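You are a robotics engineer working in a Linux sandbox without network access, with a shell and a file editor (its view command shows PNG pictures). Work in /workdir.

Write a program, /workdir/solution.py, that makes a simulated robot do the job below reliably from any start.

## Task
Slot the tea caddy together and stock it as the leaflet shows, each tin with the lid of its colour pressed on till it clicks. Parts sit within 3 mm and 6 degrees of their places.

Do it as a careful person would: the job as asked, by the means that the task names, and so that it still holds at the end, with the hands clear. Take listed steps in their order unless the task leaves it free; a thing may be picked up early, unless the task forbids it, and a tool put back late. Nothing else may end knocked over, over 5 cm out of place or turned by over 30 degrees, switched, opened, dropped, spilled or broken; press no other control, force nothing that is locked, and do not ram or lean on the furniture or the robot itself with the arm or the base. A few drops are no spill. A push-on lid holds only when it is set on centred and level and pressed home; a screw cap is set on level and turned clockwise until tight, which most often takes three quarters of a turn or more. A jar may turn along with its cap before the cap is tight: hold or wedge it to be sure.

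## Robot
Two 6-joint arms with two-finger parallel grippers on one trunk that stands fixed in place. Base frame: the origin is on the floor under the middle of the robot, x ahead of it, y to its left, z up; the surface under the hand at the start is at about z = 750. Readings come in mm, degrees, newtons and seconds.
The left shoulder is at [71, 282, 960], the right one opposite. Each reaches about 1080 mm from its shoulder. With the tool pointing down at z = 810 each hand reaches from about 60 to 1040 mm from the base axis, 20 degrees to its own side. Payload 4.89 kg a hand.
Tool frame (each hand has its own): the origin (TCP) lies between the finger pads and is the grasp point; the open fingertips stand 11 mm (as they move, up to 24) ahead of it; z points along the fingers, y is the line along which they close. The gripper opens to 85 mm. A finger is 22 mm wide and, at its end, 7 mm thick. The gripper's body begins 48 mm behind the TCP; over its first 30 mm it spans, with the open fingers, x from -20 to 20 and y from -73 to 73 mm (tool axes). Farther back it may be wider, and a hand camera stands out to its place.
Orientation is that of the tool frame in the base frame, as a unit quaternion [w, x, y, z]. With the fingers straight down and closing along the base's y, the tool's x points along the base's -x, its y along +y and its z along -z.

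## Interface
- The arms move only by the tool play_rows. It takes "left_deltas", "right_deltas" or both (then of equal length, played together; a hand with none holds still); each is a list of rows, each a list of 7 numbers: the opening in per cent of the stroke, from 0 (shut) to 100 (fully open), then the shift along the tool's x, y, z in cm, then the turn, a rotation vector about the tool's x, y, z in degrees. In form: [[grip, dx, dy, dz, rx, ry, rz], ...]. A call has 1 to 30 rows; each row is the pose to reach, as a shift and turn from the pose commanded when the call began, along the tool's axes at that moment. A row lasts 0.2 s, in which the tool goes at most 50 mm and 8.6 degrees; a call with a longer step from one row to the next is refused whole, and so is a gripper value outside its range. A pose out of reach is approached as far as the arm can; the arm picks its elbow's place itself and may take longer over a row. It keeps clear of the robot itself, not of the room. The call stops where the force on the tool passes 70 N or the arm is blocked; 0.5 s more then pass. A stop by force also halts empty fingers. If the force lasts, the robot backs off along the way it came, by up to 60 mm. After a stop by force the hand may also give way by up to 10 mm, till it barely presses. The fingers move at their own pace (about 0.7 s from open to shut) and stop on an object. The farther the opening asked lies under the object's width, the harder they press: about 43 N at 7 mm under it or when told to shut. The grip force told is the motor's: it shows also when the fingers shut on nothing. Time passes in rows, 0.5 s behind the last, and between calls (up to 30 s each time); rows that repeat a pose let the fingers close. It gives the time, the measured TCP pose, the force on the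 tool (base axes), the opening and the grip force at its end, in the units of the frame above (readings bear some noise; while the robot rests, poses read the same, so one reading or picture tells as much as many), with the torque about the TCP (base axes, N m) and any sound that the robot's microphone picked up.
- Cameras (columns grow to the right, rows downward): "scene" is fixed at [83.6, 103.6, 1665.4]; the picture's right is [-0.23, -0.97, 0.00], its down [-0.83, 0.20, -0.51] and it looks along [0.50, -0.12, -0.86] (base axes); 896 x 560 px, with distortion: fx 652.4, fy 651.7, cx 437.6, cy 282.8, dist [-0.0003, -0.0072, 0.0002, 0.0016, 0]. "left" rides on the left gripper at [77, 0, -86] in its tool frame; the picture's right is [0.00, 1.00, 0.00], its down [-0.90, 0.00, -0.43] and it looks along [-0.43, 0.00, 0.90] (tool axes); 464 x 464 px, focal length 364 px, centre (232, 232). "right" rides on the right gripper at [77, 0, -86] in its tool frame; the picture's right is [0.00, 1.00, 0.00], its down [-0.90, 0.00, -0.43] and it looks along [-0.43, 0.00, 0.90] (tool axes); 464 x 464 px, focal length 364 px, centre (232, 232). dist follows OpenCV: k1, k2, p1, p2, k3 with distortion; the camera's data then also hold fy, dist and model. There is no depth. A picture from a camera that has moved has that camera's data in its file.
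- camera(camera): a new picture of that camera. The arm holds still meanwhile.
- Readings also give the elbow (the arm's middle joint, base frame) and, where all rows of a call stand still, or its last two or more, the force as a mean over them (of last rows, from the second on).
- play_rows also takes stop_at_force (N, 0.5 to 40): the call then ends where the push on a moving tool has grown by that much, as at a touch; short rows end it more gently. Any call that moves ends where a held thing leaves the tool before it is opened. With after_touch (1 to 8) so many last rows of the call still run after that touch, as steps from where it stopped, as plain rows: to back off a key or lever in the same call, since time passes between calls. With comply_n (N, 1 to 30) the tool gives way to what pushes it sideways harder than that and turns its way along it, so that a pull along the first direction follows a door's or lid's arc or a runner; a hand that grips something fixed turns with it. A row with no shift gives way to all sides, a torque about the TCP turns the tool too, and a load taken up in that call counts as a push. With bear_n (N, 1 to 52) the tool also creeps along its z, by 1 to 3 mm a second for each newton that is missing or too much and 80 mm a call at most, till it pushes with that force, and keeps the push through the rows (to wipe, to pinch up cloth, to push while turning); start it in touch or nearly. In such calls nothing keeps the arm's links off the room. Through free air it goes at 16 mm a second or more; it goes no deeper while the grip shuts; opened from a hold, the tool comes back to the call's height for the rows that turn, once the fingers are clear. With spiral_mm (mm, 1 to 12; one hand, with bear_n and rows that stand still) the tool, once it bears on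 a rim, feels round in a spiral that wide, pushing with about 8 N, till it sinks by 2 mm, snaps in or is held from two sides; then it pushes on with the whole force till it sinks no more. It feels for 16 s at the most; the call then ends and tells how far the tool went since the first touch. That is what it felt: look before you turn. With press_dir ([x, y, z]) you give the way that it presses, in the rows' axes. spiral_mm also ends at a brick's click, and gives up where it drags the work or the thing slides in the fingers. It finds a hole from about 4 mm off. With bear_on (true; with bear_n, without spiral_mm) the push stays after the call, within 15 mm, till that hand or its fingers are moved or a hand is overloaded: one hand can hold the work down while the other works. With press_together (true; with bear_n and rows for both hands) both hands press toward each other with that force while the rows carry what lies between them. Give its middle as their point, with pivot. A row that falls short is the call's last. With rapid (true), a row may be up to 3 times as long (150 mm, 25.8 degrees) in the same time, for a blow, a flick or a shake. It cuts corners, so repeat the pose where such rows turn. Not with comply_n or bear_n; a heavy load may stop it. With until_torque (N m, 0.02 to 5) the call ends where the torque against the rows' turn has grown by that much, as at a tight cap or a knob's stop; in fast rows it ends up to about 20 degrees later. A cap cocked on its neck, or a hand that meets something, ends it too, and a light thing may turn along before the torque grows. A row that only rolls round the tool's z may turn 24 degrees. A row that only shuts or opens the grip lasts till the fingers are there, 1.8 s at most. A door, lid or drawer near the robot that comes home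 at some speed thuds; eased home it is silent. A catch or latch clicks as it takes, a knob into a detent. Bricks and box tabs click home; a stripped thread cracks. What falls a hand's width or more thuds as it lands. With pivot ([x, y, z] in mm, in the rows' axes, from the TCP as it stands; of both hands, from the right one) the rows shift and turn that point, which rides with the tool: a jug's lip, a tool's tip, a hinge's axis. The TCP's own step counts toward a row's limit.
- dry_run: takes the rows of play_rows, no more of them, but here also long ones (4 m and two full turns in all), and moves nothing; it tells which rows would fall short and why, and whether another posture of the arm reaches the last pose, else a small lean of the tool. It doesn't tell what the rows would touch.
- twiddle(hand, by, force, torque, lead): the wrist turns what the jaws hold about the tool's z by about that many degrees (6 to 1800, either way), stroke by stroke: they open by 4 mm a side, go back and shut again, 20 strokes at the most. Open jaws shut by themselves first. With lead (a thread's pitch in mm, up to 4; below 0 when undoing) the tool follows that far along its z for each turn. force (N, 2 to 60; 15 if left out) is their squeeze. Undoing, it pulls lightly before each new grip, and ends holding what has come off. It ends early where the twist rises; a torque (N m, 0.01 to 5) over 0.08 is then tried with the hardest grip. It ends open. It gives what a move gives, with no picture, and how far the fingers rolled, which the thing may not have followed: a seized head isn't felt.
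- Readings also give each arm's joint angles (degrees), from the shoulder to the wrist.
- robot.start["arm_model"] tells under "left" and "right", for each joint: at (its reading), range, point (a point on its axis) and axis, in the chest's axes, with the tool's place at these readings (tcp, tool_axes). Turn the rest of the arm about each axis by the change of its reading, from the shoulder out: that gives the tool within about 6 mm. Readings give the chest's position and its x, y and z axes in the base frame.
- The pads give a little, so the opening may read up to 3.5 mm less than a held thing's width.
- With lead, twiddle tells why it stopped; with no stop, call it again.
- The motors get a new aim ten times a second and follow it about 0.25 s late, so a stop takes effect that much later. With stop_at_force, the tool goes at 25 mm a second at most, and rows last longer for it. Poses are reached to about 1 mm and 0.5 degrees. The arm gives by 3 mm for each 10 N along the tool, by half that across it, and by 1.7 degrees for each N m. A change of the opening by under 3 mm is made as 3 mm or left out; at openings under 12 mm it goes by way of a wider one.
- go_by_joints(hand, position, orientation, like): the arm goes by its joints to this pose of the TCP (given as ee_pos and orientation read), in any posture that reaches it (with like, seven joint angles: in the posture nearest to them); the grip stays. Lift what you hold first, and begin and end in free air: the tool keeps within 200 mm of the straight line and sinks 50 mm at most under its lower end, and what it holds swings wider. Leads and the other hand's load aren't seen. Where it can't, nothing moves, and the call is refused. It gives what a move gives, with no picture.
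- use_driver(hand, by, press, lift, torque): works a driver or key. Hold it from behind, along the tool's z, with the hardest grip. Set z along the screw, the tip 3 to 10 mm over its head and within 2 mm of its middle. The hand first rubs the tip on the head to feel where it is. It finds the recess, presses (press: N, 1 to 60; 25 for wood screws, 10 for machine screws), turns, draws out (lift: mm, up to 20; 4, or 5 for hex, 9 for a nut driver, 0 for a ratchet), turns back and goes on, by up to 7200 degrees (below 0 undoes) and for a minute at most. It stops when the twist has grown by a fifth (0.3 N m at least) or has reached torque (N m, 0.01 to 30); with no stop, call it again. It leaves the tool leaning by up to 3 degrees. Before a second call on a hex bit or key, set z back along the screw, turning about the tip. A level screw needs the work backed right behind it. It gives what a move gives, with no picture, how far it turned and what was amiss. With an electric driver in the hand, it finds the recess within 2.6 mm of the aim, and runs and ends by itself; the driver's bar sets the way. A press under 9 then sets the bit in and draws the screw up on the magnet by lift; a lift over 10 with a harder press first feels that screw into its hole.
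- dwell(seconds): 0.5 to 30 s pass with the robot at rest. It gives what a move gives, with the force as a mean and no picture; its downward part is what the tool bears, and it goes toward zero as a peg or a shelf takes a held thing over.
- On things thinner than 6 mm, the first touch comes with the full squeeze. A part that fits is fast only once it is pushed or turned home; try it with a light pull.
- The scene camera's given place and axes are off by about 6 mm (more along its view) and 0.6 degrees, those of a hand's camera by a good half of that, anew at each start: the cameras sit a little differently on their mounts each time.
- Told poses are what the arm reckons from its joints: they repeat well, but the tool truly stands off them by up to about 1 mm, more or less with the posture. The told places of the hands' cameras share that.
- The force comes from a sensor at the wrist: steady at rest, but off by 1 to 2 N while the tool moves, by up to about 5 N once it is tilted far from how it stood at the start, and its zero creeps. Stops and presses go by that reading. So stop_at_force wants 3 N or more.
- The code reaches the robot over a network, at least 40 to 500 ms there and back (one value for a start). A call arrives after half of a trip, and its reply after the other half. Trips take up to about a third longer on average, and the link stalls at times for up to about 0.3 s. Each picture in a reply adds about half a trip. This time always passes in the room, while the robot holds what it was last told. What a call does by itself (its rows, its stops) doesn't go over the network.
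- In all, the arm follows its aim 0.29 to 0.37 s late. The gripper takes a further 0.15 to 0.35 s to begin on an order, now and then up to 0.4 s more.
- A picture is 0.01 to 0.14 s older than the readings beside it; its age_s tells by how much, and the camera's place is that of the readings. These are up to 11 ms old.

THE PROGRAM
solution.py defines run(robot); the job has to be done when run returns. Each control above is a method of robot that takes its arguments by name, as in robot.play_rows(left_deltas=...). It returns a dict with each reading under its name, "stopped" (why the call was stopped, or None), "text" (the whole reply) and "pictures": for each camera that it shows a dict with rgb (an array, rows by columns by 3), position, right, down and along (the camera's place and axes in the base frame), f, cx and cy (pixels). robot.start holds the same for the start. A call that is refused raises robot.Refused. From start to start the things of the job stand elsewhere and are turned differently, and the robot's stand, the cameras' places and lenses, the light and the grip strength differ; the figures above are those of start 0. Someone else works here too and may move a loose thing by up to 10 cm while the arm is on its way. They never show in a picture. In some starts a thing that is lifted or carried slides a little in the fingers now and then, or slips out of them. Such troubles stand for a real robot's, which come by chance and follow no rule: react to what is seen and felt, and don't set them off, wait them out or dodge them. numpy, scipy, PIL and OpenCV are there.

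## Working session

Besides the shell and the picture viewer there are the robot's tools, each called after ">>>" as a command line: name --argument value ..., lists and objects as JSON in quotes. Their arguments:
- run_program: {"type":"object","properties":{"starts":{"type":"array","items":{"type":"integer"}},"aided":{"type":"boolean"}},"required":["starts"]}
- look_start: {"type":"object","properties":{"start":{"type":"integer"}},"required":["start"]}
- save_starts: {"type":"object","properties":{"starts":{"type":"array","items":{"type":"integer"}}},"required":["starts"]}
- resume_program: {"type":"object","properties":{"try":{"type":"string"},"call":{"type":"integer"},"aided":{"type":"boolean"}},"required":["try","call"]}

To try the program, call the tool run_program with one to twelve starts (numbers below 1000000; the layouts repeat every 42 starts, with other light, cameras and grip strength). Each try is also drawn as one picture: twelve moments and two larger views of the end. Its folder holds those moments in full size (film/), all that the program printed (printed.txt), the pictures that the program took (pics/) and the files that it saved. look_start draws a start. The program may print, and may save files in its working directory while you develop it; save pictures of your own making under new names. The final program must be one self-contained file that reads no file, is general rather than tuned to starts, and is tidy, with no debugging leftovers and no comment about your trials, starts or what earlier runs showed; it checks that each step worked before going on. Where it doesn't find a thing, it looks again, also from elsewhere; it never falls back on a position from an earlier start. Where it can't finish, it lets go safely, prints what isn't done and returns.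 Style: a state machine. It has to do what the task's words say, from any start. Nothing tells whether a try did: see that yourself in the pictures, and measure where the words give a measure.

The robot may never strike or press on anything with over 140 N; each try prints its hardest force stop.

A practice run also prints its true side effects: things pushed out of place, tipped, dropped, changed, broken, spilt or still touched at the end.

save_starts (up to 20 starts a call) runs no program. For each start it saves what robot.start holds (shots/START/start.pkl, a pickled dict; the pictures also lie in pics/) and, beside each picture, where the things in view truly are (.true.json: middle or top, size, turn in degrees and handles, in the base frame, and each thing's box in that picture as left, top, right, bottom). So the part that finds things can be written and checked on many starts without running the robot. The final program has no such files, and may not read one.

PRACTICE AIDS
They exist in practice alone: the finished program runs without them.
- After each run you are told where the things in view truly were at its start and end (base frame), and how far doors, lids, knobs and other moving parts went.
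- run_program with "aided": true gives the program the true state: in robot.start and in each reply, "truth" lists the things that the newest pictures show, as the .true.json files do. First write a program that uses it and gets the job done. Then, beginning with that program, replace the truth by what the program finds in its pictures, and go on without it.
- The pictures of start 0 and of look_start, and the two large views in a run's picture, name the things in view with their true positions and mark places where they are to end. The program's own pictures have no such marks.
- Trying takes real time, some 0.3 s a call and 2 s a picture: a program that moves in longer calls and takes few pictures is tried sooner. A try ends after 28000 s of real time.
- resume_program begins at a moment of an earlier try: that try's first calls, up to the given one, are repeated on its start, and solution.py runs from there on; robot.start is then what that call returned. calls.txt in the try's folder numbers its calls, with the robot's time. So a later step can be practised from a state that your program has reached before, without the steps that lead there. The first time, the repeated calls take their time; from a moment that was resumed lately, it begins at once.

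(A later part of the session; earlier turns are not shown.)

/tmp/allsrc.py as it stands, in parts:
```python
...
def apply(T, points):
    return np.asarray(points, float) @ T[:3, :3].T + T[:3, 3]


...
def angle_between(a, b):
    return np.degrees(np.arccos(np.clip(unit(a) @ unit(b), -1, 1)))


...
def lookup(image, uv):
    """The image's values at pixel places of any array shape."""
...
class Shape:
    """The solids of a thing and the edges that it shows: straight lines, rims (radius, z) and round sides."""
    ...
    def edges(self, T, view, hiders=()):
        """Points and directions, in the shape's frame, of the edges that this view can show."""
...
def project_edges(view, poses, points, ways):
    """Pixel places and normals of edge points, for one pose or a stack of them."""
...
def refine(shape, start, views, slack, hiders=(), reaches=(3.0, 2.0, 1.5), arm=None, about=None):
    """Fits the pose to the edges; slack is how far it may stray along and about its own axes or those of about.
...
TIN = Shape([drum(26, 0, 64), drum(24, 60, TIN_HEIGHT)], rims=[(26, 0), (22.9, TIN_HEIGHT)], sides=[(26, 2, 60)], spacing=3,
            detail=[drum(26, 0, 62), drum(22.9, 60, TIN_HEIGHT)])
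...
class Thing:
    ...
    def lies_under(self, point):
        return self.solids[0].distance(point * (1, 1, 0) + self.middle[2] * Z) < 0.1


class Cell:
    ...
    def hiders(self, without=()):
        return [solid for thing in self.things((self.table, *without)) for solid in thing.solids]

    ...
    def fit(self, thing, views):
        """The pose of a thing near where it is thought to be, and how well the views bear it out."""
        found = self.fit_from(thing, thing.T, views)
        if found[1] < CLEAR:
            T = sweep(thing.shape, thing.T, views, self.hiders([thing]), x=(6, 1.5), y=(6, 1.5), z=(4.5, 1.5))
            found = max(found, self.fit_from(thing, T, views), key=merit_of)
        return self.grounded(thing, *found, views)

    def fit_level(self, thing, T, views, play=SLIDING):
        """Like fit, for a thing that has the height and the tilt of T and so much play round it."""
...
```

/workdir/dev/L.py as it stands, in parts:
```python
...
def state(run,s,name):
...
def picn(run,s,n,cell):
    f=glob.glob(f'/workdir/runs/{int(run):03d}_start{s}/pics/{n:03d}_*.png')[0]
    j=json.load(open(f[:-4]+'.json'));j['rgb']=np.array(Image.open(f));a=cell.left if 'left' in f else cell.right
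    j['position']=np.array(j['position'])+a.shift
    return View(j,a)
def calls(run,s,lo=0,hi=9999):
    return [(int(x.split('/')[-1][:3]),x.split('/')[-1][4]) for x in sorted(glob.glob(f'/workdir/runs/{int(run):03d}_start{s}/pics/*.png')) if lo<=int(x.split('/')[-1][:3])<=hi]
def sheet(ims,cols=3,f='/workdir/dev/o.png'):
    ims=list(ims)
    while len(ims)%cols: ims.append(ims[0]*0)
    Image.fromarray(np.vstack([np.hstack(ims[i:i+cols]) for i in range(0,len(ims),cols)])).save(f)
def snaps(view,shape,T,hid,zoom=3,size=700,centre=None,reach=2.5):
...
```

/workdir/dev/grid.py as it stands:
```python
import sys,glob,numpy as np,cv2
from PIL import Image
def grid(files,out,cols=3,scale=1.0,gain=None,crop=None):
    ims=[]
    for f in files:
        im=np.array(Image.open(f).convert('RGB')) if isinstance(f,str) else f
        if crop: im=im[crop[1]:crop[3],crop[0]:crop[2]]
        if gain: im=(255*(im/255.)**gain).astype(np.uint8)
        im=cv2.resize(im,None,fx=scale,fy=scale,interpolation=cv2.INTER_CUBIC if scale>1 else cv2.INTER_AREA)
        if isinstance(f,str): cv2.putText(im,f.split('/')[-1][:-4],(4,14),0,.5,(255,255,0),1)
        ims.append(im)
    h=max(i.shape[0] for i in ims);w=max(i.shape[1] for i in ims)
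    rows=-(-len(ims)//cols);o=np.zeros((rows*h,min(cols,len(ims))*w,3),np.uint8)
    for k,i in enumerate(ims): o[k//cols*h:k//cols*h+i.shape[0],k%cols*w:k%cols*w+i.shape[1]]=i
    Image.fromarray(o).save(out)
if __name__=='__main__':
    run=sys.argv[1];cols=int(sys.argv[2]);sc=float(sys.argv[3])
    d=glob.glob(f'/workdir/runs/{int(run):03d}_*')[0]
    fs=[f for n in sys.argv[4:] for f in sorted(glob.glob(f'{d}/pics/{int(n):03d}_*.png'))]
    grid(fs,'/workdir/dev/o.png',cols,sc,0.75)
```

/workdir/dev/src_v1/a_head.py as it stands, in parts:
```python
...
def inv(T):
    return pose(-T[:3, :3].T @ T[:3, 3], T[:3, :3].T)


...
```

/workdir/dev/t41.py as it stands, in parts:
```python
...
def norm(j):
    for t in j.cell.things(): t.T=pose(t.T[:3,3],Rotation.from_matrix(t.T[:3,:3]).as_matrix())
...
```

>>> run_program --starts '[18,21,23,24,25,27,28,30,31,50]'

```text
start 18: the program ran to its end; ended at 1058 s after 487 calls; force stops 0; side effects: none; picture: runs/026_start18/film.png
truly, at the start (base frame, mm): caddy base middle [474.0, 21.0, 760.0], turned -45.0 degrees; short wall middle [643.0, 191.0, 785.0], turned 45.0 degrees; short wall middle [668.0, 167.0, 785.0], turned 45.0 degrees; short wall middle [692.0, 143.0, 785.0], turned 45.0 degrees; short wall middle [716.0, 119.0, 785.0], turned 45.0 degrees; long wall middle [619.0, 215.0, 780.0], turned 45.0 degrees; long wall middle [595.0, 239.0, 780.0], turned 45.0 degrees; tall wall middle [571.0, 263.0, 810.0], turned 45.0 degrees; green tea tin middle [725.0, -138.0, 793.0], turned -45.0 degrees; red tea tin middle [797.0, -230.0, 793.0], turned 71.0 degrees; yellow tea tin middle [674.0, -69.0, 793.0], turned 40.0 degrees; white pot middle [941.0, -120.0, 794.0], turned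 -70.0 degrees; white name clip middle [583.0, -213.0, 766.0], turned 70.0 degrees; brown pot middle [740.0, -37.0, 800.0], turned -139.0 degrees; brown name clip middle [555.0, -101.0, 760.0], turned -135.0 degrees; blue pot middle [696.0, -216.0, 800.0], turned -156.0 degrees
truly, at the end (base frame, mm): caddy base middle [473.0, 20.0, 760.0], turned -45.0 degrees; short wall middle [546.0, -51.0, 787.0], turned 45.0 degrees; short wall middle [498.0, -3.0, 787.0], turned 45.0 degrees; short wall middle [449.0, 44.0, 787.0], turned 45.0 degrees; short wall middle [401.0, 92.0, 787.0], turned 45.0 degrees; long wall middle [426.0, -28.0, 792.0], turned -45.0 degrees; long wall middle [473.0, 20.0, 792.0], turned -45.0 degrees; tall wall middle [522.0, 68.0, 822.0], turned -45.0 degrees; green tea tin middle [449.0, 92.0, 807.0], turned -44.0 degrees; red tea tin middle [497.0, 44.0, 807.0], turned 176.0 degrees; yellow tea tin middle [547.0, -3.0, 807.0], turned 10.0 degrees; white pot middle [401.0, 44.0, 814.0], turned -25.0 degrees; white name clip middle [378.0, 19.0, 807.0], turned 135.0 degrees; brown pot middle [450.0, -3.0, 814.0], turned -154.0 degrees; brown name clip middle [425.0, -28.0, 807.0], turned 135.0 degrees; blue pot middle [498.0, -52.0, 814.0], turned -80.0 degrees
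The caddy is put together and stocked.
487 calls survey@44

start 21: the program ran to its end; ended at 1050 s after 537 calls; force stops 0; side effects: none; picture: runs/026_start21/film.png
truly, at the start (base frame, mm): caddy base middle [447.0, 95.0, 760.0], turned -46.0 degrees; short wall middle [637.0, 259.0, 785.0], turned 45.0 degrees; short wall middle [661.0, 235.0, 785.0], turned 45.0 degrees; short wall middle [686.0, 211.0, 785.0], turned 45.0 degrees; short wall middle [710.0, 187.0, 785.0], turned 45.0 degrees; long wall middle [613.0, 282.0, 780.0], turned 45.0 degrees; long wall middle [589.0, 306.0, 780.0], turned 45.0 degrees; tall wall middle [565.0, 330.0, 810.0], turned 45.0 degrees; green tea tin middle [725.0, -67.0, 793.0], turned -45.0 degrees; red tea tin middle [780.0, -208.0, 792.0], turned -17.0 degrees; yellow tea tin middle [656.0, 0.0, 793.0], turned 76.0 degrees; white pot middle [907.0, 104.0, 794.0], turned -172.0 degrees; white name clip middle [861.0, -178.0, 760.0], turned 76.0 degrees; brown pot middle [969.0, 2.0, 794.0], turned 72.0 degrees; brown name clip middle [520.0, -95.0, 766.0], turned 0.0 degrees; blue pot middle [780.0, 64.0, 798.0], turned 47.0 degrees
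truly, at the end (base frame, mm): caddy base middle [447.0, 95.0, 760.0], turned -46.0 degrees; short wall middle [518.0, 21.0, 787.0], turned 44.0 degrees; short wall middle [471.0, 70.0, 787.0], turned 44.0 degrees; short wall middle [423.0, 119.0, 787.0], turned 44.0 degrees; short wall middle [376.0, 168.0, 787.0], turned 44.0 degrees; long wall middle [398.0, 48.0, 792.0], turned 134.0 degrees; long wall middle [447.0, 95.0, 792.0], turned 134.0 degrees; tall wall middle [496.0, 141.0, 822.0], turned 134.0 degrees; green tea tin middle [426.0, 167.0, 807.0], turned -46.0 degrees; red tea tin middle [473.0, 118.0, 807.0], turned 101.0 degrees; yellow tea tin middle [519.0, 69.0, 807.0], turned 74.0 degrees; white pot middle [377.0, 121.0, 814.0], turned -177.0 degrees; white name clip middle [351.0, 97.0, 807.0], turned 133.0 degrees; brown pot middle [422.0, 70.0, 814.0], turned 145.0 degrees; brown name clip middle [398.0, 47.0, 807.0], turned -46.0 degrees; blue pot middle [469.0, 22.0, 814.0], turned 153.0 degrees
The caddy is put together and stocked.
537 calls recover@339 recover@418 survey@422 recover@486 survey@489

start 23: the program ran to its end; ended at 1121 s after 487 calls; force stops 0; side effects: none; picture: runs/026_start23/film.png
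truly, at the start (base frame, mm): caddy base middle [532.0, 40.0, 760.0], turned -40.0 degrees; short wall middle [714.0, 191.0, 785.0], turned 45.0 degrees; short wall middle [738.0, 167.0, 785.0], turned 45.0 degrees; short wall middle [762.0, 143.0, 785.0], turned 45.0 degrees; short wall middle [786.0, 119.0, 785.0], turned 45.0 degrees; long wall middle [690.0, 215.0, 780.0], turned 45.0 degrees; long wall middle [666.0, 239.0, 780.0], turned 45.0 degrees; tall wall middle [642.0, 263.0, 810.0], turned 45.0 degrees; green tea tin middle [795.0, -138.0, 793.0], turned -45.0 degrees; red tea tin middle [811.0, -228.0, 793.0], turned -123.0 degrees; yellow tea tin middle [990.0, -2.0, 787.0], turned -100.0 degrees; white pot middle [921.0, -95.0, 800.0], turned -167.0 degrees; white name clip middle [547.0, -156.0, 760.0], turned 140.0 degrees; brown pot middle [899.0, 88.0, 794.0], turned -134.0 degrees; brown name clip middle [640.0, -250.0, 755.0], turned 132.0 degrees; blue pot middle [781.0, -15.0, 800.0], turned 172.0 degrees
truly, at the end (base frame, mm): caddy base middle [532.0, 40.0, 760.0], turned -40.0 degrees; short wall middle [610.0, -25.0, 787.0], turned 50.0 degrees; short wall middle [558.0, 18.0, 787.0], turned 50.0 degrees; short wall middle [506.0, 62.0, 787.0], turned 50.0 degrees; short wall middle [454.0, 106.0, 787.0], turned 50.0 degrees; long wall middle [489.0, -12.0, 792.0], turned 140.0 degrees; long wall middle [533.0, 40.0, 792.0], turned -40.0 degrees; tall wall middle [576.0, 92.0, 822.0], turned -40.0 degrees; green tea tin middle [503.0, 110.0, 807.0], turned 5.0 degrees; red tea tin middle [554.0, 65.0, 807.0], turned 2.0 degrees; yellow tea tin middle [606.0, 23.0, 807.0], turned -5.0 degrees; white pot middle [458.0, 58.0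, 814.0], turned -117.0 degrees; white name clip middle [437.0, 32.0, 807.0], turned 140.0 degrees; brown pot middle [510.0, 14.0, 814.0], turned -84.0 degrees; brown name clip middle [489.0, -12.0, 807.0], turned -40.0 degrees; blue pot middle [562.0, -29.0, 814.0], turned -168.0 degrees
The caddy is put together and stocked.
487 calls

start 24: the program ran to its end; ended at 1084 s after 462 calls; force stops 0; side effects: none; picture: runs/026_start24/film.png
truly, at the start (base frame, mm): caddy base middle [445.0, 24.0, 760.0], turned -47.0 degrees; short wall middle [643.0, 191.0, 785.0], turned 45.0 degrees; short wall middle [668.0, 167.0, 785.0], turned 45.0 degrees; short wall middle [692.0, 143.0, 785.0], turned 45.0 degrees; short wall middle [716.0, 119.0, 785.0], turned 45.0 degrees; long wall middle [619.0, 215.0, 780.0], turned 45.0 degrees; long wall middle [595.0, 239.0, 780.0], turned 45.0 degrees; tall wall middle [571.0, 263.0, 810.0], turned 45.0 degrees; green tea tin middle [713.0, -132.0, 793.0], turned -45.0 degrees; red tea tin middle [925.0, -25.0, 787.0], turned 63.0 degrees; yellow tea tin middle [848.0, 83.0, 787.0], turned -46.0 degrees; white pot middle [948.0, -131.0, 794.0], turned 123.0 degrees; white name clip middle [704.0, -270.0, 766.0], turned -119.0 degrees; brown pot middle [668.0, -32.0, 800.0], turned 131.0 degrees; brown name clip middle [831.0, -64.0, 764.0], turned -150.0 degrees; blue pot middle [768.0, 21.0, 794.0], turned 129.0 degrees
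truly, at the end (base frame, mm): caddy base middle [445.0, 24.0, 760.0], turned -48.0 degrees; short wall middle [514.0, -51.0, 787.0], turned 42.0 degrees; short wall middle [469.0, -1.0, 787.0], turned 42.0 degrees; short wall middle [423.0, 49.0, 787.0], turned 43.0 degrees; short wall middle [377.0, 100.0, 787.0], turned 43.0 degrees; long wall middle [396.0, -22.0, 792.0], turned 132.0 degrees; long wall middle [446.0, 24.0, 792.0], turned 132.0 degrees; tall wall middle [496.0, 70.0, 822.0], turned 133.0 degrees; red tea tin middle [471.0, 48.0, 807.0], turned 136.0 degrees; yellow tea tin middle [518.0, -3.0, 807.0], turned -88.0 degrees; white pot middle [375.0, 52.0, 814.0], turned -180.0 degrees; white name clip middle [351.0, 27.0, 807.0], turned -48.0 degrees; brown pot middle [421.0, 1.0, 814.0], turned 171.0 degrees; brown name clip middle [396.0, -22.0, 807.0], turned -48.0 degrees; blue pot middle [467.0, -49.0, 814.0], turned 127.0 degrees; blue name clip middle [442.0, -72.0, 807.0], turned -48.0 degrees
The caddy is put together and stocked.
462 calls recover@59 recover@316

start 25: the program ran to its end; ended at 1086 s after 513 calls; force stops 0; side effects: none; picture: runs/026_start25/film.png
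truly, at the start (base frame, mm): caddy base middle [491.0, -47.0, 760.0], turned -43.0 degrees; short wall middle [643.0, 120.0, 785.0], turned 45.0 degrees; short wall middle [668.0, 96.0, 785.0], turned 45.0 degrees; short wall middle [692.0, 72.0, 785.0], turned 45.0 degrees; short wall middle [716.0, 48.0, 785.0], turned 45.0 degrees; long wall middle [619.0, 144.0, 780.0], turned 45.0 degrees; long wall middle [595.0, 168.0, 780.0], turned 45.0 degrees; tall wall middle [571.0, 192.0, 810.0], turned 45.0 degrees; green tea tin middle [725.0, -209.0, 793.0], turned -45.0 degrees; red tea tin middle [832.0, 44.0, 787.0], turned -26.0 degrees; yellow tea tin middle [589.0, -332.0, 791.0], turned -91.0 degrees; white pot middle [871.0, -57.0, 794.0], turned 28.0 degrees; white name clip middle [709.0, -281.0, 766.0], turned -74.0 degrees; brown pot middle [951.0, -183.0, 794.0], turned -6.0 degrees; brown name clip middle [459.0, -216.0, 760.0], turned 46.0 degrees; blue pot middle [842.0, -196.0, 800.0], turned 29.0 degrees
truly, at the end (base frame, mm): caddy base middle [490.0, -47.0, 760.0], turned -43.0 degrees; short wall middle [566.0, -116.0, 787.0], turned 47.0 degrees; short wall middle [516.0, -70.0, 787.0], turned 47.0 degrees; short wall middle [466.0, -24.0, 787.0], turned 47.0 degrees; short wall middle [416.0, 22.0, 787.0], turned 47.0 degrees; long wall middle [445.0, -98.0, 792.0], turned 137.0 degrees; long wall middle [491.0, -48.0, 792.0], turned 137.0 degrees; tall wall middle [536.0, 3.0, 822.0], turned -43.0 degrees; red tea tin middle [514.0, -22.0, 807.0], turned -9.0 degrees; yellow tea tin middle [564.0, -68.0, 807.0], turned -75.0 degrees; white pot middle [419.0, -26.0, 814.0], turned 94.0 degrees; white name clip middle [395.0, -52.0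, 807.0], turned -43.0 degrees; brown pot middle [468.0, -73.0, 814.0], turned 77.0 degrees; brown name clip middle [444.0, -97.0, 807.0], turned 137.0 degrees; blue pot middle [518.0, -119.0, 814.0], turned -14.0 degrees; blue name clip middle [495.0, -144.0, 807.0], turned -43.0 degrees
The caddy is put together and stocked.
513 calls recover@448 survey@457

start 27: the program ran to its end; ended at 1006 s after 499 calls; force stops 0; side effects: none; picture: runs/026_start27/film.png
truly, at the start (base frame, mm): caddy base middle [500.0, 136.0, 760.0], turned -49.0 degrees; short wall middle [679.0, 297.0, 785.0], turned 45.0 degrees; short wall middle [703.0, 273.0, 785.0], turned 45.0 degrees; short wall middle [727.0, 249.0, 785.0], turned 45.0 degrees; short wall middle [751.0, 225.0, 785.0], turned 45.0 degrees; long wall middle [655.0, 321.0, 780.0], turned 45.0 degrees; long wall middle [631.0, 345.0, 780.0], turned 45.0 degrees; tall wall middle [607.0, 369.0, 810.0], turned 45.0 degrees; green tea tin middle [760.0, -32.0, 793.0], turned -45.0 degrees; red tea tin middle [872.0, -163.0, 787.0], turned -114.0 degrees; yellow tea tin middle [700.0, 28.0, 793.0], turned -45.0 degrees; white pot middle [942.0, 122.0, 794.0], turned 47.0 degrees; white name clip middle [945.0, -94.0, 760.0], turned 173.0 degrees; brown pot middle [890.0, 181.0, 794.0], turned -109.0 degrees; brown name clip middle [781.0, 163.0, 760.0], turned 159.0 degrees; blue pot middle [861.0, -25.0, 800.0], turned -65.0 degrees
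truly, at the end (base frame, mm): caddy base middle [500.0, 135.0, 760.0], turned -49.0 degrees; short wall middle [567.0, 58.0, 787.0], turned 41.0 degrees; short wall middle [523.0, 110.0, 787.0], turned 41.0 degrees; short wall middle [478.0, 161.0, 787.0], turned 41.0 degrees; short wall middle [433.0, 212.0, 787.0], turned 41.0 degrees; long wall middle [449.0, 91.0, 792.0], turned 131.0 degrees; long wall middle [501.0, 135.0, 792.0], turned 131.0 degrees; tall wall middle [552.0, 179.0, 822.0], turned 131.0 degrees; green tea tin middle [483.0, 209.0, 807.0], turned -49.0 degrees; red tea tin middle [526.0, 158.0, 807.0], turned -27.0 degrees; yellow tea tin middle [571.0, 106.0, 807.0], turned -79.0 degrees; white pot middle [431.0, 165.0, 814.0], turned 88.0 degrees; white name clip middle [404.0, 142.0, 807.0], turned 131.0 degrees; brown pot middle [475.0, 113.0, 814.0], turned -143.0 degrees; brown name clip middle [449.0, 91.0, 807.0], turned 131.0 degrees; blue pot middle [520.0, 61.0, 814.0], turned -69.0 degrees
The caddy is put together and stocked.
499 calls

start 28: the program ran to its end; ended at 981 s after 482 calls; force stops 0; side effects: none; picture: runs/026_start28/film.png
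truly, at the start (base frame, mm): caddy base middle [474.0, -50.0, 760.0], turned -45.0 degrees; short wall middle [643.0, 120.0, 785.0], turned 45.0 degrees; short wall middle [668.0, 96.0, 785.0], turned 45.0 degrees; short wall middle [692.0, 72.0, 785.0], turned 45.0 degrees; short wall middle [716.0, 48.0, 785.0], turned 45.0 degrees; long wall middle [619.0, 144.0, 780.0], turned 45.0 degrees; long wall middle [595.0, 168.0, 780.0], turned 45.0 degrees; tall wall middle [571.0, 192.0, 810.0], turned 45.0 degrees; green tea tin middle [716.0, -206.0, 793.0], turned -48.0 degrees; red tea tin middle [840.0, -304.0, 787.0], turned -103.0 degrees; yellow tea tin middle [769.0, -113.0, 793.0], turned -67.0 degrees; white pot middle [824.0, 24.0, 794.0], turned -153.0 degrees; white name clip middle [583.0, -335.0, 764.0], turned -147.0 degrees; brown pot middle [843.0, -169.0, 800.0], turned 40.0 degrees; brown name clip middle [527.0, -281.0, 755.0], turned -90.0 degrees; blue pot middle [749.0, -25.0, 797.0], turned 65.0 degrees
truly, at the end (base frame, mm): caddy base middle [474.0, -49.0, 760.0], turned -45.0 degrees; short wall middle [546.0, -122.0, 787.0], turned 45.0 degrees; short wall middle [498.0, -73.0, 787.0], turned 45.0 degrees; short wall middle [451.0, -24.0, 787.0], turned 45.0 degrees; short wall middle [403.0, 24.0, 787.0], turned 45.0 degrees; long wall middle [426.0, -97.0, 792.0], turned -45.0 degrees; long wall middle [474.0, -49.0, 792.0], turned -45.0 degrees; tall wall middle [523.0, -1.0, 822.0], turned 134.0 degrees; green tea tin middle [450.0, 23.0, 807.0], turned -4.0 degrees; red tea tin middle [498.0, -24.0, 807.0], turned -27.0 degrees; yellow tea tin middle [547.0, -73.0, 807.0], turned -22.0 degrees; white pot middle [403.0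, -24.0, 814.0], turned -169.0 degrees; white name clip middle [380.0, -49.0, 807.0], turned 135.0 degrees; brown pot middle [450.0, -74.0, 814.0], turned 129.0 degrees; brown name clip middle [425.0, -96.0, 807.0], turned 135.0 degrees; blue pot middle [498.0, -121.0, 814.0], turned 94.0 degrees
The caddy is put together and stocked.
482 calls recover@298 survey@301

start 30: the program ran to its end; ended at 999 s after 450 calls; force stops 0; side effects: none; picture: runs/026_start30/film.png
truly, at the start (base frame, mm): caddy base middle [445.0, 92.0, 760.0], turned -49.0 degrees; short wall middle [637.0, 258.0, 785.0], turned 40.0 degrees; short wall middle [659.0, 232.0, 785.0], turned 40.0 degrees; short wall middle [681.0, 206.0, 785.0], turned 40.0 degrees; short wall middle [703.0, 180.0, 785.0], turned 40.0 degrees; long wall middle [614.0, 284.0, 780.0], turned 40.0 degrees; long wall middle [592.0, 310.0, 780.0], turned 40.0 degrees; tall wall middle [570.0, 336.0, 810.0], turned 40.0 degrees; green tea tin middle [725.0, -67.0, 793.0], turned -45.0 degrees; red tea tin middle [929.0, 66.0, 787.0], turned -130.0 degrees; yellow tea tin middle [536.0, -148.0, 790.0], turned -55.0 degrees; white pot middle [585.0, -55.0, 800.0], turned 125.0 degrees; white name clip middle [754.0, -143.0, 766.0], turned -116.0 degrees; brown pot middle [836.0, 167.0, 794.0], turned 60.0 degrees; brown name clip middle [602.0, -214.0, 760.0], turned -97.0 degrees; blue pot middle [760.0, 85.0, 798.0], turned -148.0 degrees
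truly, at the end (base frame, mm): caddy base middle [445.0, 92.0, 760.0], turned -49.0 degrees; short wall middle [513.0, 15.0, 787.0], turned 41.0 degrees; short wall middle [468.0, 67.0, 787.0], turned 41.0 degrees; short wall middle [423.0, 118.0, 787.0], turned 41.0 degrees; short wall middle [378.0, 169.0, 787.0], turned 41.0 degrees; long wall middle [395.0, 47.0, 792.0], turned -49.0 degrees; long wall middle [446.0, 92.0, 792.0], turned -49.0 degrees; tall wall middle [497.0, 137.0, 822.0], turned -49.0 degrees; green tea tin middle [428.0, 166.0, 807.0], turned -48.0 degrees; red tea tin middle [472.0, 114.0, 807.0], turned -73.0 degrees; yellow tea tin middle [517.0, 64.0, 807.0], turned -58.0 degrees; white pot middle [377.0, 121.0, 814.0], turned 106.0 degrees; white name clip middle [351.0, 98.0, 807.0], turned -49.0 degrees; brown pot middle [421.0, 70.0, 814.0], turned 86.0 degrees; brown name clip middle [394.0, 48.0, 807.0], turned -49.0 degrees; blue pot middle [465.0, 20.0, 814.0], turned -122.0 degrees
The caddy is put together and stocked.
450 calls

start 31: the program ran to its end; ended at 938 s after 456 calls; force stops 0; side effects: none; picture: runs/026_start31/film.png
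truly, at the start (base frame, mm): caddy base middle [439.0, 135.0, 760.0], turned -41.0 degrees; short wall middle [608.0, 296.0, 785.0], turned 40.0 degrees; short wall middle [629.0, 269.0, 785.0], turned 40.0 degrees; short wall middle [651.0, 243.0, 785.0], turned 40.0 degrees; short wall middle [673.0, 217.0, 785.0], turned 40.0 degrees; long wall middle [586.0, 322.0, 780.0], turned 40.0 degrees; long wall middle [564.0, 348.0, 780.0], turned 40.0 degrees; tall wall middle [542.0, 374.0, 810.0], turned 40.0 degrees; green tea tin middle [689.0, -32.0, 793.0], turned -45.0 degrees; red tea tin middle [888.0, 136.0, 787.0], turned 63.0 degrees; yellow tea tin middle [762.0, 195.0, 787.0], turned -46.0 degrees; white pot middle [750.0, -100.0, 800.0], turned 143.0 degrees; white name clip middle [693.0, -233.0, 764.0], turned -65.0 degrees; brown pot middle [682.0, 84.0, 800.0], turned -79.0 degrees; brown name clip middle [649.0, -256.0, 760.0], turned -47.0 degrees; blue pot middle [803.0, -47.0, 800.0], turned -158.0 degrees
truly, at the end (base frame, mm): caddy base middle [439.0, 135.0, 760.0], turned -41.0 degrees; short wall middle [516.0, 67.0, 787.0], turned 49.0 degrees; short wall middle [465.0, 112.0, 787.0], turned 49.0 degrees; short wall middle [413.0, 157.0, 787.0], turned 49.0 degrees; short wall middle [362.0, 202.0, 787.0], turned 49.0 degrees; long wall middle [395.0, 83.0, 792.0], turned -41.0 degrees; long wall middle [439.0, 134.0, 792.0], turned -41.0 degrees; tall wall middle [484.0, 185.0, 822.0], turned -41.0 degrees; green tea tin middle [411.0, 204.0, 807.0], turned -41.0 degrees; red tea tin middle [462.0, 160.0, 807.0], turned 82.0 degrees; yellow tea tin middle [513.0, 115.0, 807.0], turned -42.0 degrees; white pot middle [366.0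, 154.0, 814.0], turned 132.0 degrees; white name clip middle [342.0, 128.0, 807.0], turned -41.0 degrees; brown pot middle [416.0, 109.0, 814.0], turned -45.0 degrees; brown name clip middle [395.0, 83.0, 807.0], turned -41.0 degrees; blue pot middle [468.0, 65.0, 814.0], turned -109.0 degrees
The caddy is put together and stocked.
456 calls

start 50: the program ran to its end; ended at 1148 s after 481 calls; force stops 0; side effects: none; picture: runs/026_start50/film.png
truly, at the start (base frame, mm): caddy base middle [452.0, 100.0, 760.0], turned -45.0 degrees; short wall middle [649.0, 265.0, 785.0], turned 41.0 degrees; short wall middle [671.0, 239.0, 785.0], turned 41.0 degrees; short wall middle [694.0, 213.0, 785.0], turned 41.0 degrees; short wall middle [716.0, 188.0, 785.0], turned 41.0 degrees; long wall middle [627.0, 290.0, 780.0], turned 41.0 degrees; long wall middle [604.0, 316.0, 780.0], turned 41.0 degrees; tall wall middle [582.0, 342.0, 810.0], turned 41.0 degrees; green tea tin middle [725.0, -67.0, 793.0], turned -45.0 degrees; red tea tin middle [757.0, -240.0, 791.0], turned -37.0 degrees; yellow tea tin middle [522.0, -137.0, 790.0], turned -36.0 degrees; white pot middle [839.0, -177.0, 797.0], turned -92.0 degrees; white name clip middle [922.0, -24.0, 760.0], turned -153.0 degrees; brown pot middle [980.0, 51.0, 794.0], turned -141.0 degrees; brown name clip middle [906.0, 170.0, 760.0], turned 37.0 degrees; blue pot middle [828.0, 180.0, 794.0], turned 27.0 degrees
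truly, at the end (base frame, mm): caddy base middle [452.0, 100.0, 760.0], turned -45.0 degrees; short wall middle [525.0, 28.0, 787.0], turned 45.0 degrees; short wall middle [476.0, 76.0, 787.0], turned 45.0 degrees; short wall middle [428.0, 124.0, 787.0], turned 45.0 degrees; short wall middle [380.0, 172.0, 787.0], turned 45.0 degrees; long wall middle [404.0, 51.0, 792.0], turned -45.0 degrees; long wall middle [453.0, 100.0, 792.0], turned -45.0 degrees; tall wall middle [501.0, 148.0, 822.0], turned -45.0 degrees; red tea tin middle [478.0, 124.0, 807.0], turned 54.0 degrees; yellow tea tin middle [526.0, 76.0, 807.0], turned -36.0 degrees; white pot middle [380.0, 124.0, 814.0], turned -32.0 degrees; white name clip middle [356.0, 99.0, 807.0], turned -45.0 degrees; brown pot middle [428.0, 75.0, 814.0], turned -35.0 degrees; brown name clip middle [405.0, 52.0, 807.0], turned -45.0 degrees; blue pot middle [476.0, 28.0, 814.0], turned 43.0 degrees; blue name clip middle [453.0, 3.0, 807.0], turned 135.0 degrees
The caddy is put together and stocked.
481 calls
```

```bash
cd /workdir/dev; python sum.py 26; python t53.py 26
```

```text
026_start18 worst 1.5 stopovers 2: survey@44 None
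026_start21 worst 1.6 stopovers 3: red tin off 2.8,3.1,1.4; red tin off 1.9,2.9,0.3; recover@339 fingers missed red tin; recover@418 fingers missed yellow lid; survey@422 yellow lid?; [0.91 , 0]; recover@486 blue pot slipped; survey@489 blue pot?; [0.87  90]
026_start23 worst 1.6 stopovers 2: yellow tin off 1.9,0.0,0.0; yellow lid off 2.3,-0.0,0.0
026_start24 worst 1.4 stopovers 1: recover@59 short wall slipped; recover@316 yellow tin slipped; red lid off 2.1,-0.0,0.0
026_start25 worst 1.5 stopovers 2: yellow tin off 2.1,-0.0,0.0; recover@448 brown pot is no longer where it was; survey@457 brown pot?; [0.87 , 0]
026_start27 worst 1.3 stopovers 4: long wall 154 stopped in row 2 (left hand): it sank and bears again, or is held from two sid; red lid off 2.4,-0.0,0.0
026_start28 worst 1.7 stopovers 2: recover@298 green tin is no longer where it was; survey@301 green tin?; [0.9 , 0]
026_start30 worst 1.5 stopovers 1: red tin off 1.7,0.0,0.1; red lid off 2.0,-0.0,0.0
026_start31 worst 1.4 stopovers 2: red tin off 3.2,0.0,0.1; red tin off 0.4,3.2,0.4
026_start50 worst 1.3 stopovers 2: red tin off 2.9,0.0,0.1; red tin off 1.7,3.3,0.3
wall 70 [0. 0. 0. 0. 0.]
clip 30 [0.7 1.1 1.3 1.5 1.5]
tin 39 [0.8 1.4 1.9 2.9 3.2]
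lid 34 [0.8 1.3 1.9 2.3 2.4]
pot 30 [0.6 0.9 1.5 1.5 1.6]
10 starts 3 slips
pot [('026_start21', 1, 88, 0)]
short wall [('026_start24', 1, 89, 0)]
tin [('026_start24', 1, 82, 0)]
```

```bash
cd /workdir; awk '/^sight red tin/{p=1} /^sight yellow tin/{p=0} p' runs/026_start21/log.txt | cut -c1-120; echo; awk '/^sight red tin/{p=1} /^sight yellow tin/{p=0} p' runs/026_start31/log.txt | cut -c1-120;  echo; awk '/^sight yellow lid/{p=1} /^sight white pot/{p=0} p' runs/026_start21/log.txt | cut -c1-120 | head -24
```

```text
sight red tin call 293 pic 80 t 583 
   fit red tin 1 0.82 [1.5, 0.6]
   plan left final 11.8 lean 24 open 63.0
   fit_level 1 0.88 [0.3, 0.0]
   fit red tin 2 0.85 [0.1, 0.1]
   fit_held [-0.3, 0.4, 0.5]
   feel 6 True 0.1 [-0.3, -0.6, 1.7]
   fit_level 1 0.68 [1.4, 0.0]
   fit red tin 1 0.86 [2.4, 0.1]
   fit_level 2 0.62 [1.5, 0.0]
   fit red tin 2 0.8 [4.5, 1.4]
   error [2.8, 3.1, 1.4] False
sight red tin call 312 pic 85 t 622 
   fit red tin 1 0.79 [1.8, 0.7]
   fit red tin 2 0.74 [3.3, 1.4]
   plan left final 6.8 lean 0 open 59.0
   fit_level 1 0.83 [1.1, 0.0]
   fit red tin 3 0.74 [3.3, 0.6]
   fit_held [0.0, 2.7, -0.3]
   feel 6 True 0.8 [-0.2, -0.6, 0.7]
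   fit_level 1 0.77 [1.4, 0.0]
   fit red tin 1 0.88 [4.6, 0.3]
   fit_level 2 0.65 [1.4, 0.0]
   fit red tin 2 0.75 [3.6, 0.3]
   error [1.9, 2.9, 0.3] False
sight red tin call 332 pic 91 t 654 
   fit red tin 1 1.0 [8.6, 0.2]
   plan left final 5.8 lean 0 open 59.0
   fit_level 1 0.64 [0.7, 0.0]
   fit red tin 2 0.78 [1.2, 0.7]
recover red tin call 339 pic 93 t 666 the fingers missed the red tin
   feel 25 False -0.1 [1.2, 0.2, -1.3]
sight red tin call 341 pic 93 t 671 
   fit red tin 1 0.84 [7.5, 1.0]
   plan left final 6.3 lean 0 open 59.0
   fit_level 1 0.87 [0.7, 0.0]
   fit red tin 2 0.85 [1.3, 0.2]
   fit_held [-0.5, 3.4, -0.0]
   feel 6 True 0.6 [-0.4, 0.2, 0.9]
   fit_level 1 0.77 [0.8, 0.0]
   fit red tin 1 0.88 [3.8, 0.3]
   fit_level 2 0.69 [0.7, 0.0]
   fit red tin 2 0.77 [3.8, 0.3]
   error [0.8, -0.0, 0.0] True

sight red tin call 286 pic 80 t 597 
   fit red tin 1 0.91 [2.6, 0.1]
   plan left final 10.3 lean 28 open 63.0
   fit_level 1 0.67 [1.5, 0.0]
   fit red tin 2 0.8 [2.6, 0.1]
   fit_held [-0.6, 1.4, 0.3]
   feel 6 True -0.3 [-2.0, -0.8, -1.5]
   fit_level 1 0.66 [1.6, 0.0]
   fit red tin 1 0.84 [2.5, 0.1]
   fit_level 2 0.62 [1.6, 0.0]
   fit red tin 2 0.73 [2.7, 0.1]
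   error [3.2, 0.0, 0.1] False
sight red tin call 305 pic 85 t 641 
   fit red tin 1 0.74 [4.3, 0.2]
   fit red tin 2 0.8 [3.5, 1.4]
   plan left final 7.4 lean 1 open 59.0
   fit_level 1 0.81 [0.9, 0.0]
   fit red tin 3 0.73 [3.6, 1.4]
slide red tin call 313 pic 88 t 656 
   feel 10 False 0.7 [-0.6, -2.6, 2.6]
   fit_level 1 0.76 [0.4, 0.0]
   fit red tin 1 0.9 [4.6, 2.2]
   fit_level 2 0.66 [0.5, 0.0]
   fit red tin 2 0.8 [3.3, 0.4]
   error [0.4, 3.2, 0.4] False
sight red tin call 320 pic 90 t 665 
   fit red tin 1 0.98 [8.6, 0.7]
   plan left final 6.4 lean 0 open 59.0
   fit_level 1 0.64 [0.9, 0.0]
   fit red tin 2 0.78 [5.8, 0.2]
   fit_held [-0.0, 2.8, -0.5]
   feel 6 True 3.6 [-0.3, -1.0, -0.2]
   fit_level 1 0.8 [0.4, 0.0]
   fit red tin 1 0.88 [2.9, 0.2]
   error [0.4, 0.0, 0.0] True

sight yellow lid call 411 pic 110 t 797 
   fit yellow lid 1 0.96 [0.6, 0.0]
   busy None
   busy 2.6
   plan left final 9.9 lean 15 open 65.6
   fit_level 1 0.97 [0.4, 0.0]
   fit yellow lid 2 0.91 [0.2, 0.0]
recover yellow lid call 418 pic 112 t 812 the fingers missed the yellow lid
   feel 25 False -0.0 [0.1, 0.2, -0.7]
sight yellow lid call 420 pic 112 t 817 
   fit yellow lid 1 0.0 [2.7, 0.0]
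survey yellow lid call 422 pic 113 t 818 the yellow lid is not to be found
   find yellow lid 3 0.91 ([563.1, 139.6, 6.0], 0)
sight yellow lid call 428 pic 116 t 830 
   fit yellow lid 1 0.97 [0.5, 0.0]
   busy None
   busy 1.0
   plan left final 9.9 lean 15 open 65.6
   fit_level 1 0.95 [0.6, 0.0]
   fit yellow lid 2 0.89 [0.3, 0.0]
   fit_held [-0.1, 0.1, -0.5]
   fit_level 1 0.66 [0.5, 0.0]
   feel 6 True 0.4 [-1.0, 0.1, 1.6]
   heard 441 snap
```

```bash
cd /workdir/dev; cat > t55.py <<'E'
from L import *
ims=[]
for s,st in ((21,'332_sight'),(31,'320_sight')):
    j=state(26,s,st);c=j.cell;p=j.thing;g=j.step.goal;n=int(st[:3])
    k=[x[0] for x in calls(26,s,n-6,n+3)];print(k)
    for i in k[-3:]:
        v=picn(26,s,i,c);T,m=c.fit_level(p,g,[v],(5,5,0));T2,m2=c.fit(p,[v]);print(m,m2,(T-g)[:3,3],(T2-g)[:3,3],(v.eye-p.middle))
        ims.append(snaps(v,TIN,T,c.hiders([p]),3,440,apply(g,(0,0,55))))
sheet(ims,3)
E
python t55.py
```

```text
[328]
0.0 0.0 [ 0.5   2.29 -0.  ] [-0.36 -0.32 -0.  ] [  5.52 105.65 206.61]
[314, 319]
0.0 0.0 [0. 0. 0.] [ 0.08 -0.33  0.02] [ 281.11 -139.68  182.39]
0.18604651162790697 0.0 [-2.96  6.37  0.  ] [-0.18  2.6   0.02] [ -1.89  99.95 210.16]
```

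View /workdir/dev/o.png

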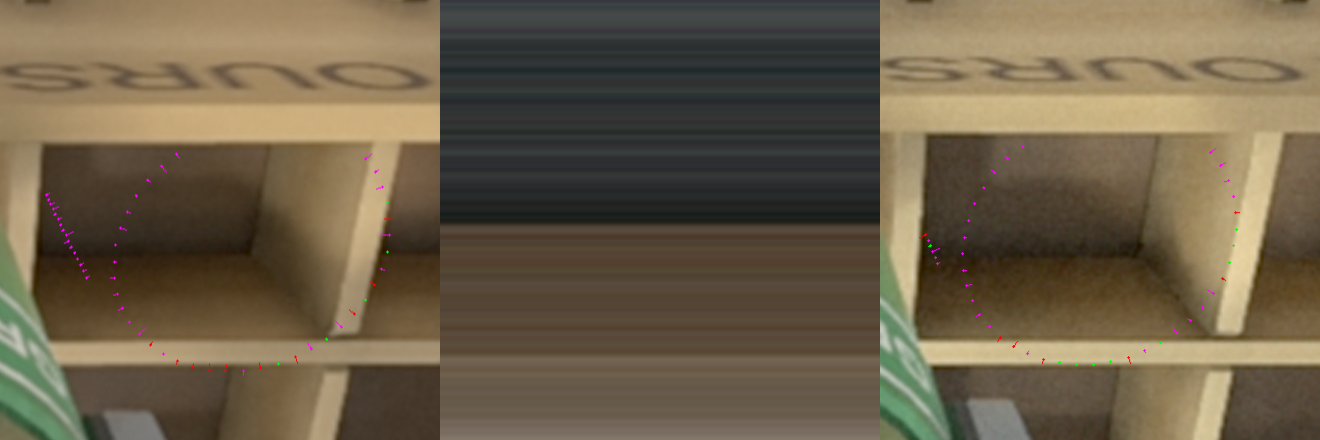

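```bash
cd /workdir/dev; ls ../runs/026_start21/state_3[0-4]* ../runs/026_start31/state_3[0-2]* | cut -d/ -f4 | tr '\n' ' '; cat > t55.py <<'E'
from L import *
ims=[]
for s,lo,hi in ((21,313,336),(31,306,324)):
  for f in sorted(glob.glob(f'/workdir/runs/026_start{s}/state_*choose*')):
    if not lo<=int(f.split('_')[-2])<=hi: continue
    j=state(26,s,f);c=j.cell;p=j.thing;g=j.step.goal
    for v in j.views:
        T,m=c.fit_level(p,g,[v],(5,5,0));T2,m2=c.fit(p,[v]);print(round(m,2),round(m2,2),(T-g)[:3,3],(T2-g)[:3,3],(v.eye-p.middle))
        ims.append(snaps(v,TIN,T,c.hiders([p]),3,440,apply(g,(0,0,55))))
sheet(ims,3)
E
python t55.py
```

```text
state_300_carry.pkl state_308_check.pkl state_312_sight.pkl state_316_choose.pkl state_321_carry.pkl state_328_check.pkl state_332_sight.pkl state_334_choose.pkl state_339_recover.pkl state_341_sight.pkl state_343_choose.pkl state_348_carry.pkl state_301_check.pkl state_305_sight.pkl state_309_choose.pkl state_316_check.pkl state_320_sight.pkl state_322_choose.pkl state_327_carry.pkl 0.6 0.79 [ 1.95 -1.35  0.  ] [ 0.32 -2.07  2.15] [  0.17  -2.54 240.5 ]
0.83 0.88 [ 0.08 -2.44  0.  ] [ 0.02 -2.42  0.  ] [ -27.81 -110.21  210.25]
0.6 0.98 [ 2.18 -1.92  0.  ] [ 0.49 -1.   12.25] [ -1.03  -2.76 229.23]
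0.62 1.0 [ 1.53 -2.14  0.  ] [-0.55 -2.72 11.67] [ -0.01  -1.21 234.33]
0.71 0.84 [ 1.05 -0.94  0.  ] [-0.07 -3.03  0.02] [ -28.19 -108.67  204.6 ]
0.7 0.96 [2.48 1.06 0.  ] [ 1.09  0.81 12.66] [ -1.4   -2.47 229.24]
```

View /workdir/dev/o.png

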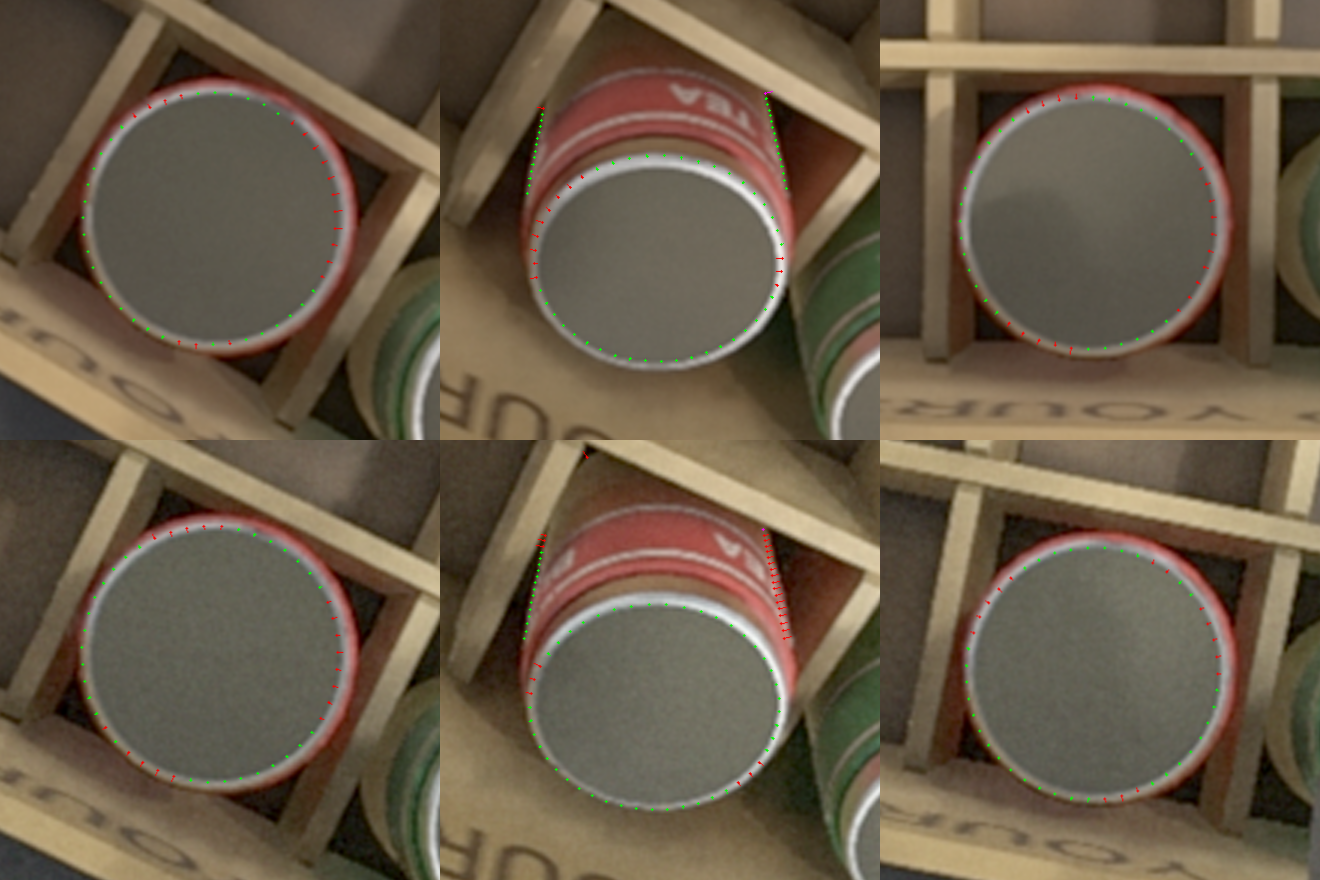

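```bash
cd /workdir/dev; cat > t56.py <<'E'
from L import *
BODY=Shape(TIN.solids,rims=[(26,0)],sides=[(26,2,60)],spacing=2,detail=TIN.detail)
R,Zs=np.arange(20,28,.1),np.arange(58,79,.2)
acc={k:np.zeros((len(Zs),len(R))) for k in ('near','side','far')};n=0;tilts=[]
for f in sorted(glob.glob('/workdir/runs/02[56]_start*/state_*choose*')):
    j=state(0,0,f);p=j.thing;c=j.cell
    if p.shape is not TIN or c.base.lies_under(p.middle) or p.T[2,2]<.9999: continue
    v=j.views[0];T,m=refine(BODY,p.T,[v],(3,3,0,0,0,0),c.hiders([p]),(2,1.5))
    if m<.85 or len(BODY.edges(T,v,c.hiders([p]))[0])<70: continue
    e=apply(inv(T),v.eye);b=np.arctan2(e[1],e[0]);n+=1;tilts.append(round(angle_between(e-70*Z,Z)))
    for k,angs in (('near',np.arange(-30,31,6)),('side',np.r_[70:111:8,-110:-69:8]),('far',np.arange(150,211,6))):
        for a in b+np.radians(angs):
            d=np.array([np.cos(a),np.sin(a),0]);P=R[None,:,None]*d+Zs[:,None,None]*Z
            uv,nm=project_edges(v,T,P.reshape(-1,3),np.tile(np.cross(Z,d),(P.size//3,1)))
            g=np.linalg.norm(lookup(v.smooth,uv+.5*nm)-lookup(v.smooth,uv-.5*nm),axis=1);acc[k]+=(g/(g+15)).reshape(P.shape[:2])
print(n,sorted(tilts))
ims=[]
for k,a in acc.items():
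    im=cv2.resize(cv2.applyColorMap((255*a/a.max()).astype(np.uint8),cv2.COLORMAP_VIRIDIS)[::-1,:,::-1],None,fx=5,fy=5,interpolation=cv2.INTER_LINEAR)
    for r in range(21,28): cv2.putText(im,str(r),(int((r-20)*50)-6,520),0,.4,(255,255,255));im[:,int((r-20)*50)+2][::4]=255
    for z in range(60,79,2): y=int((78.8-z)*25)+2;cv2.putText(im,str(z),(0,y),0,.4,(255,255,255));im[y][::4]=255
    ims.append(im)
sheet(ims,3)
E
python t56.py
```

```text
27 [15, 17, 17, 17, 17, 18, 31, 33, 33, 34, 34, 34, 34, 34, 34, 34, 34, 34, 34, 50, 50, 50, 50, 50, 65, 66, 66]
```

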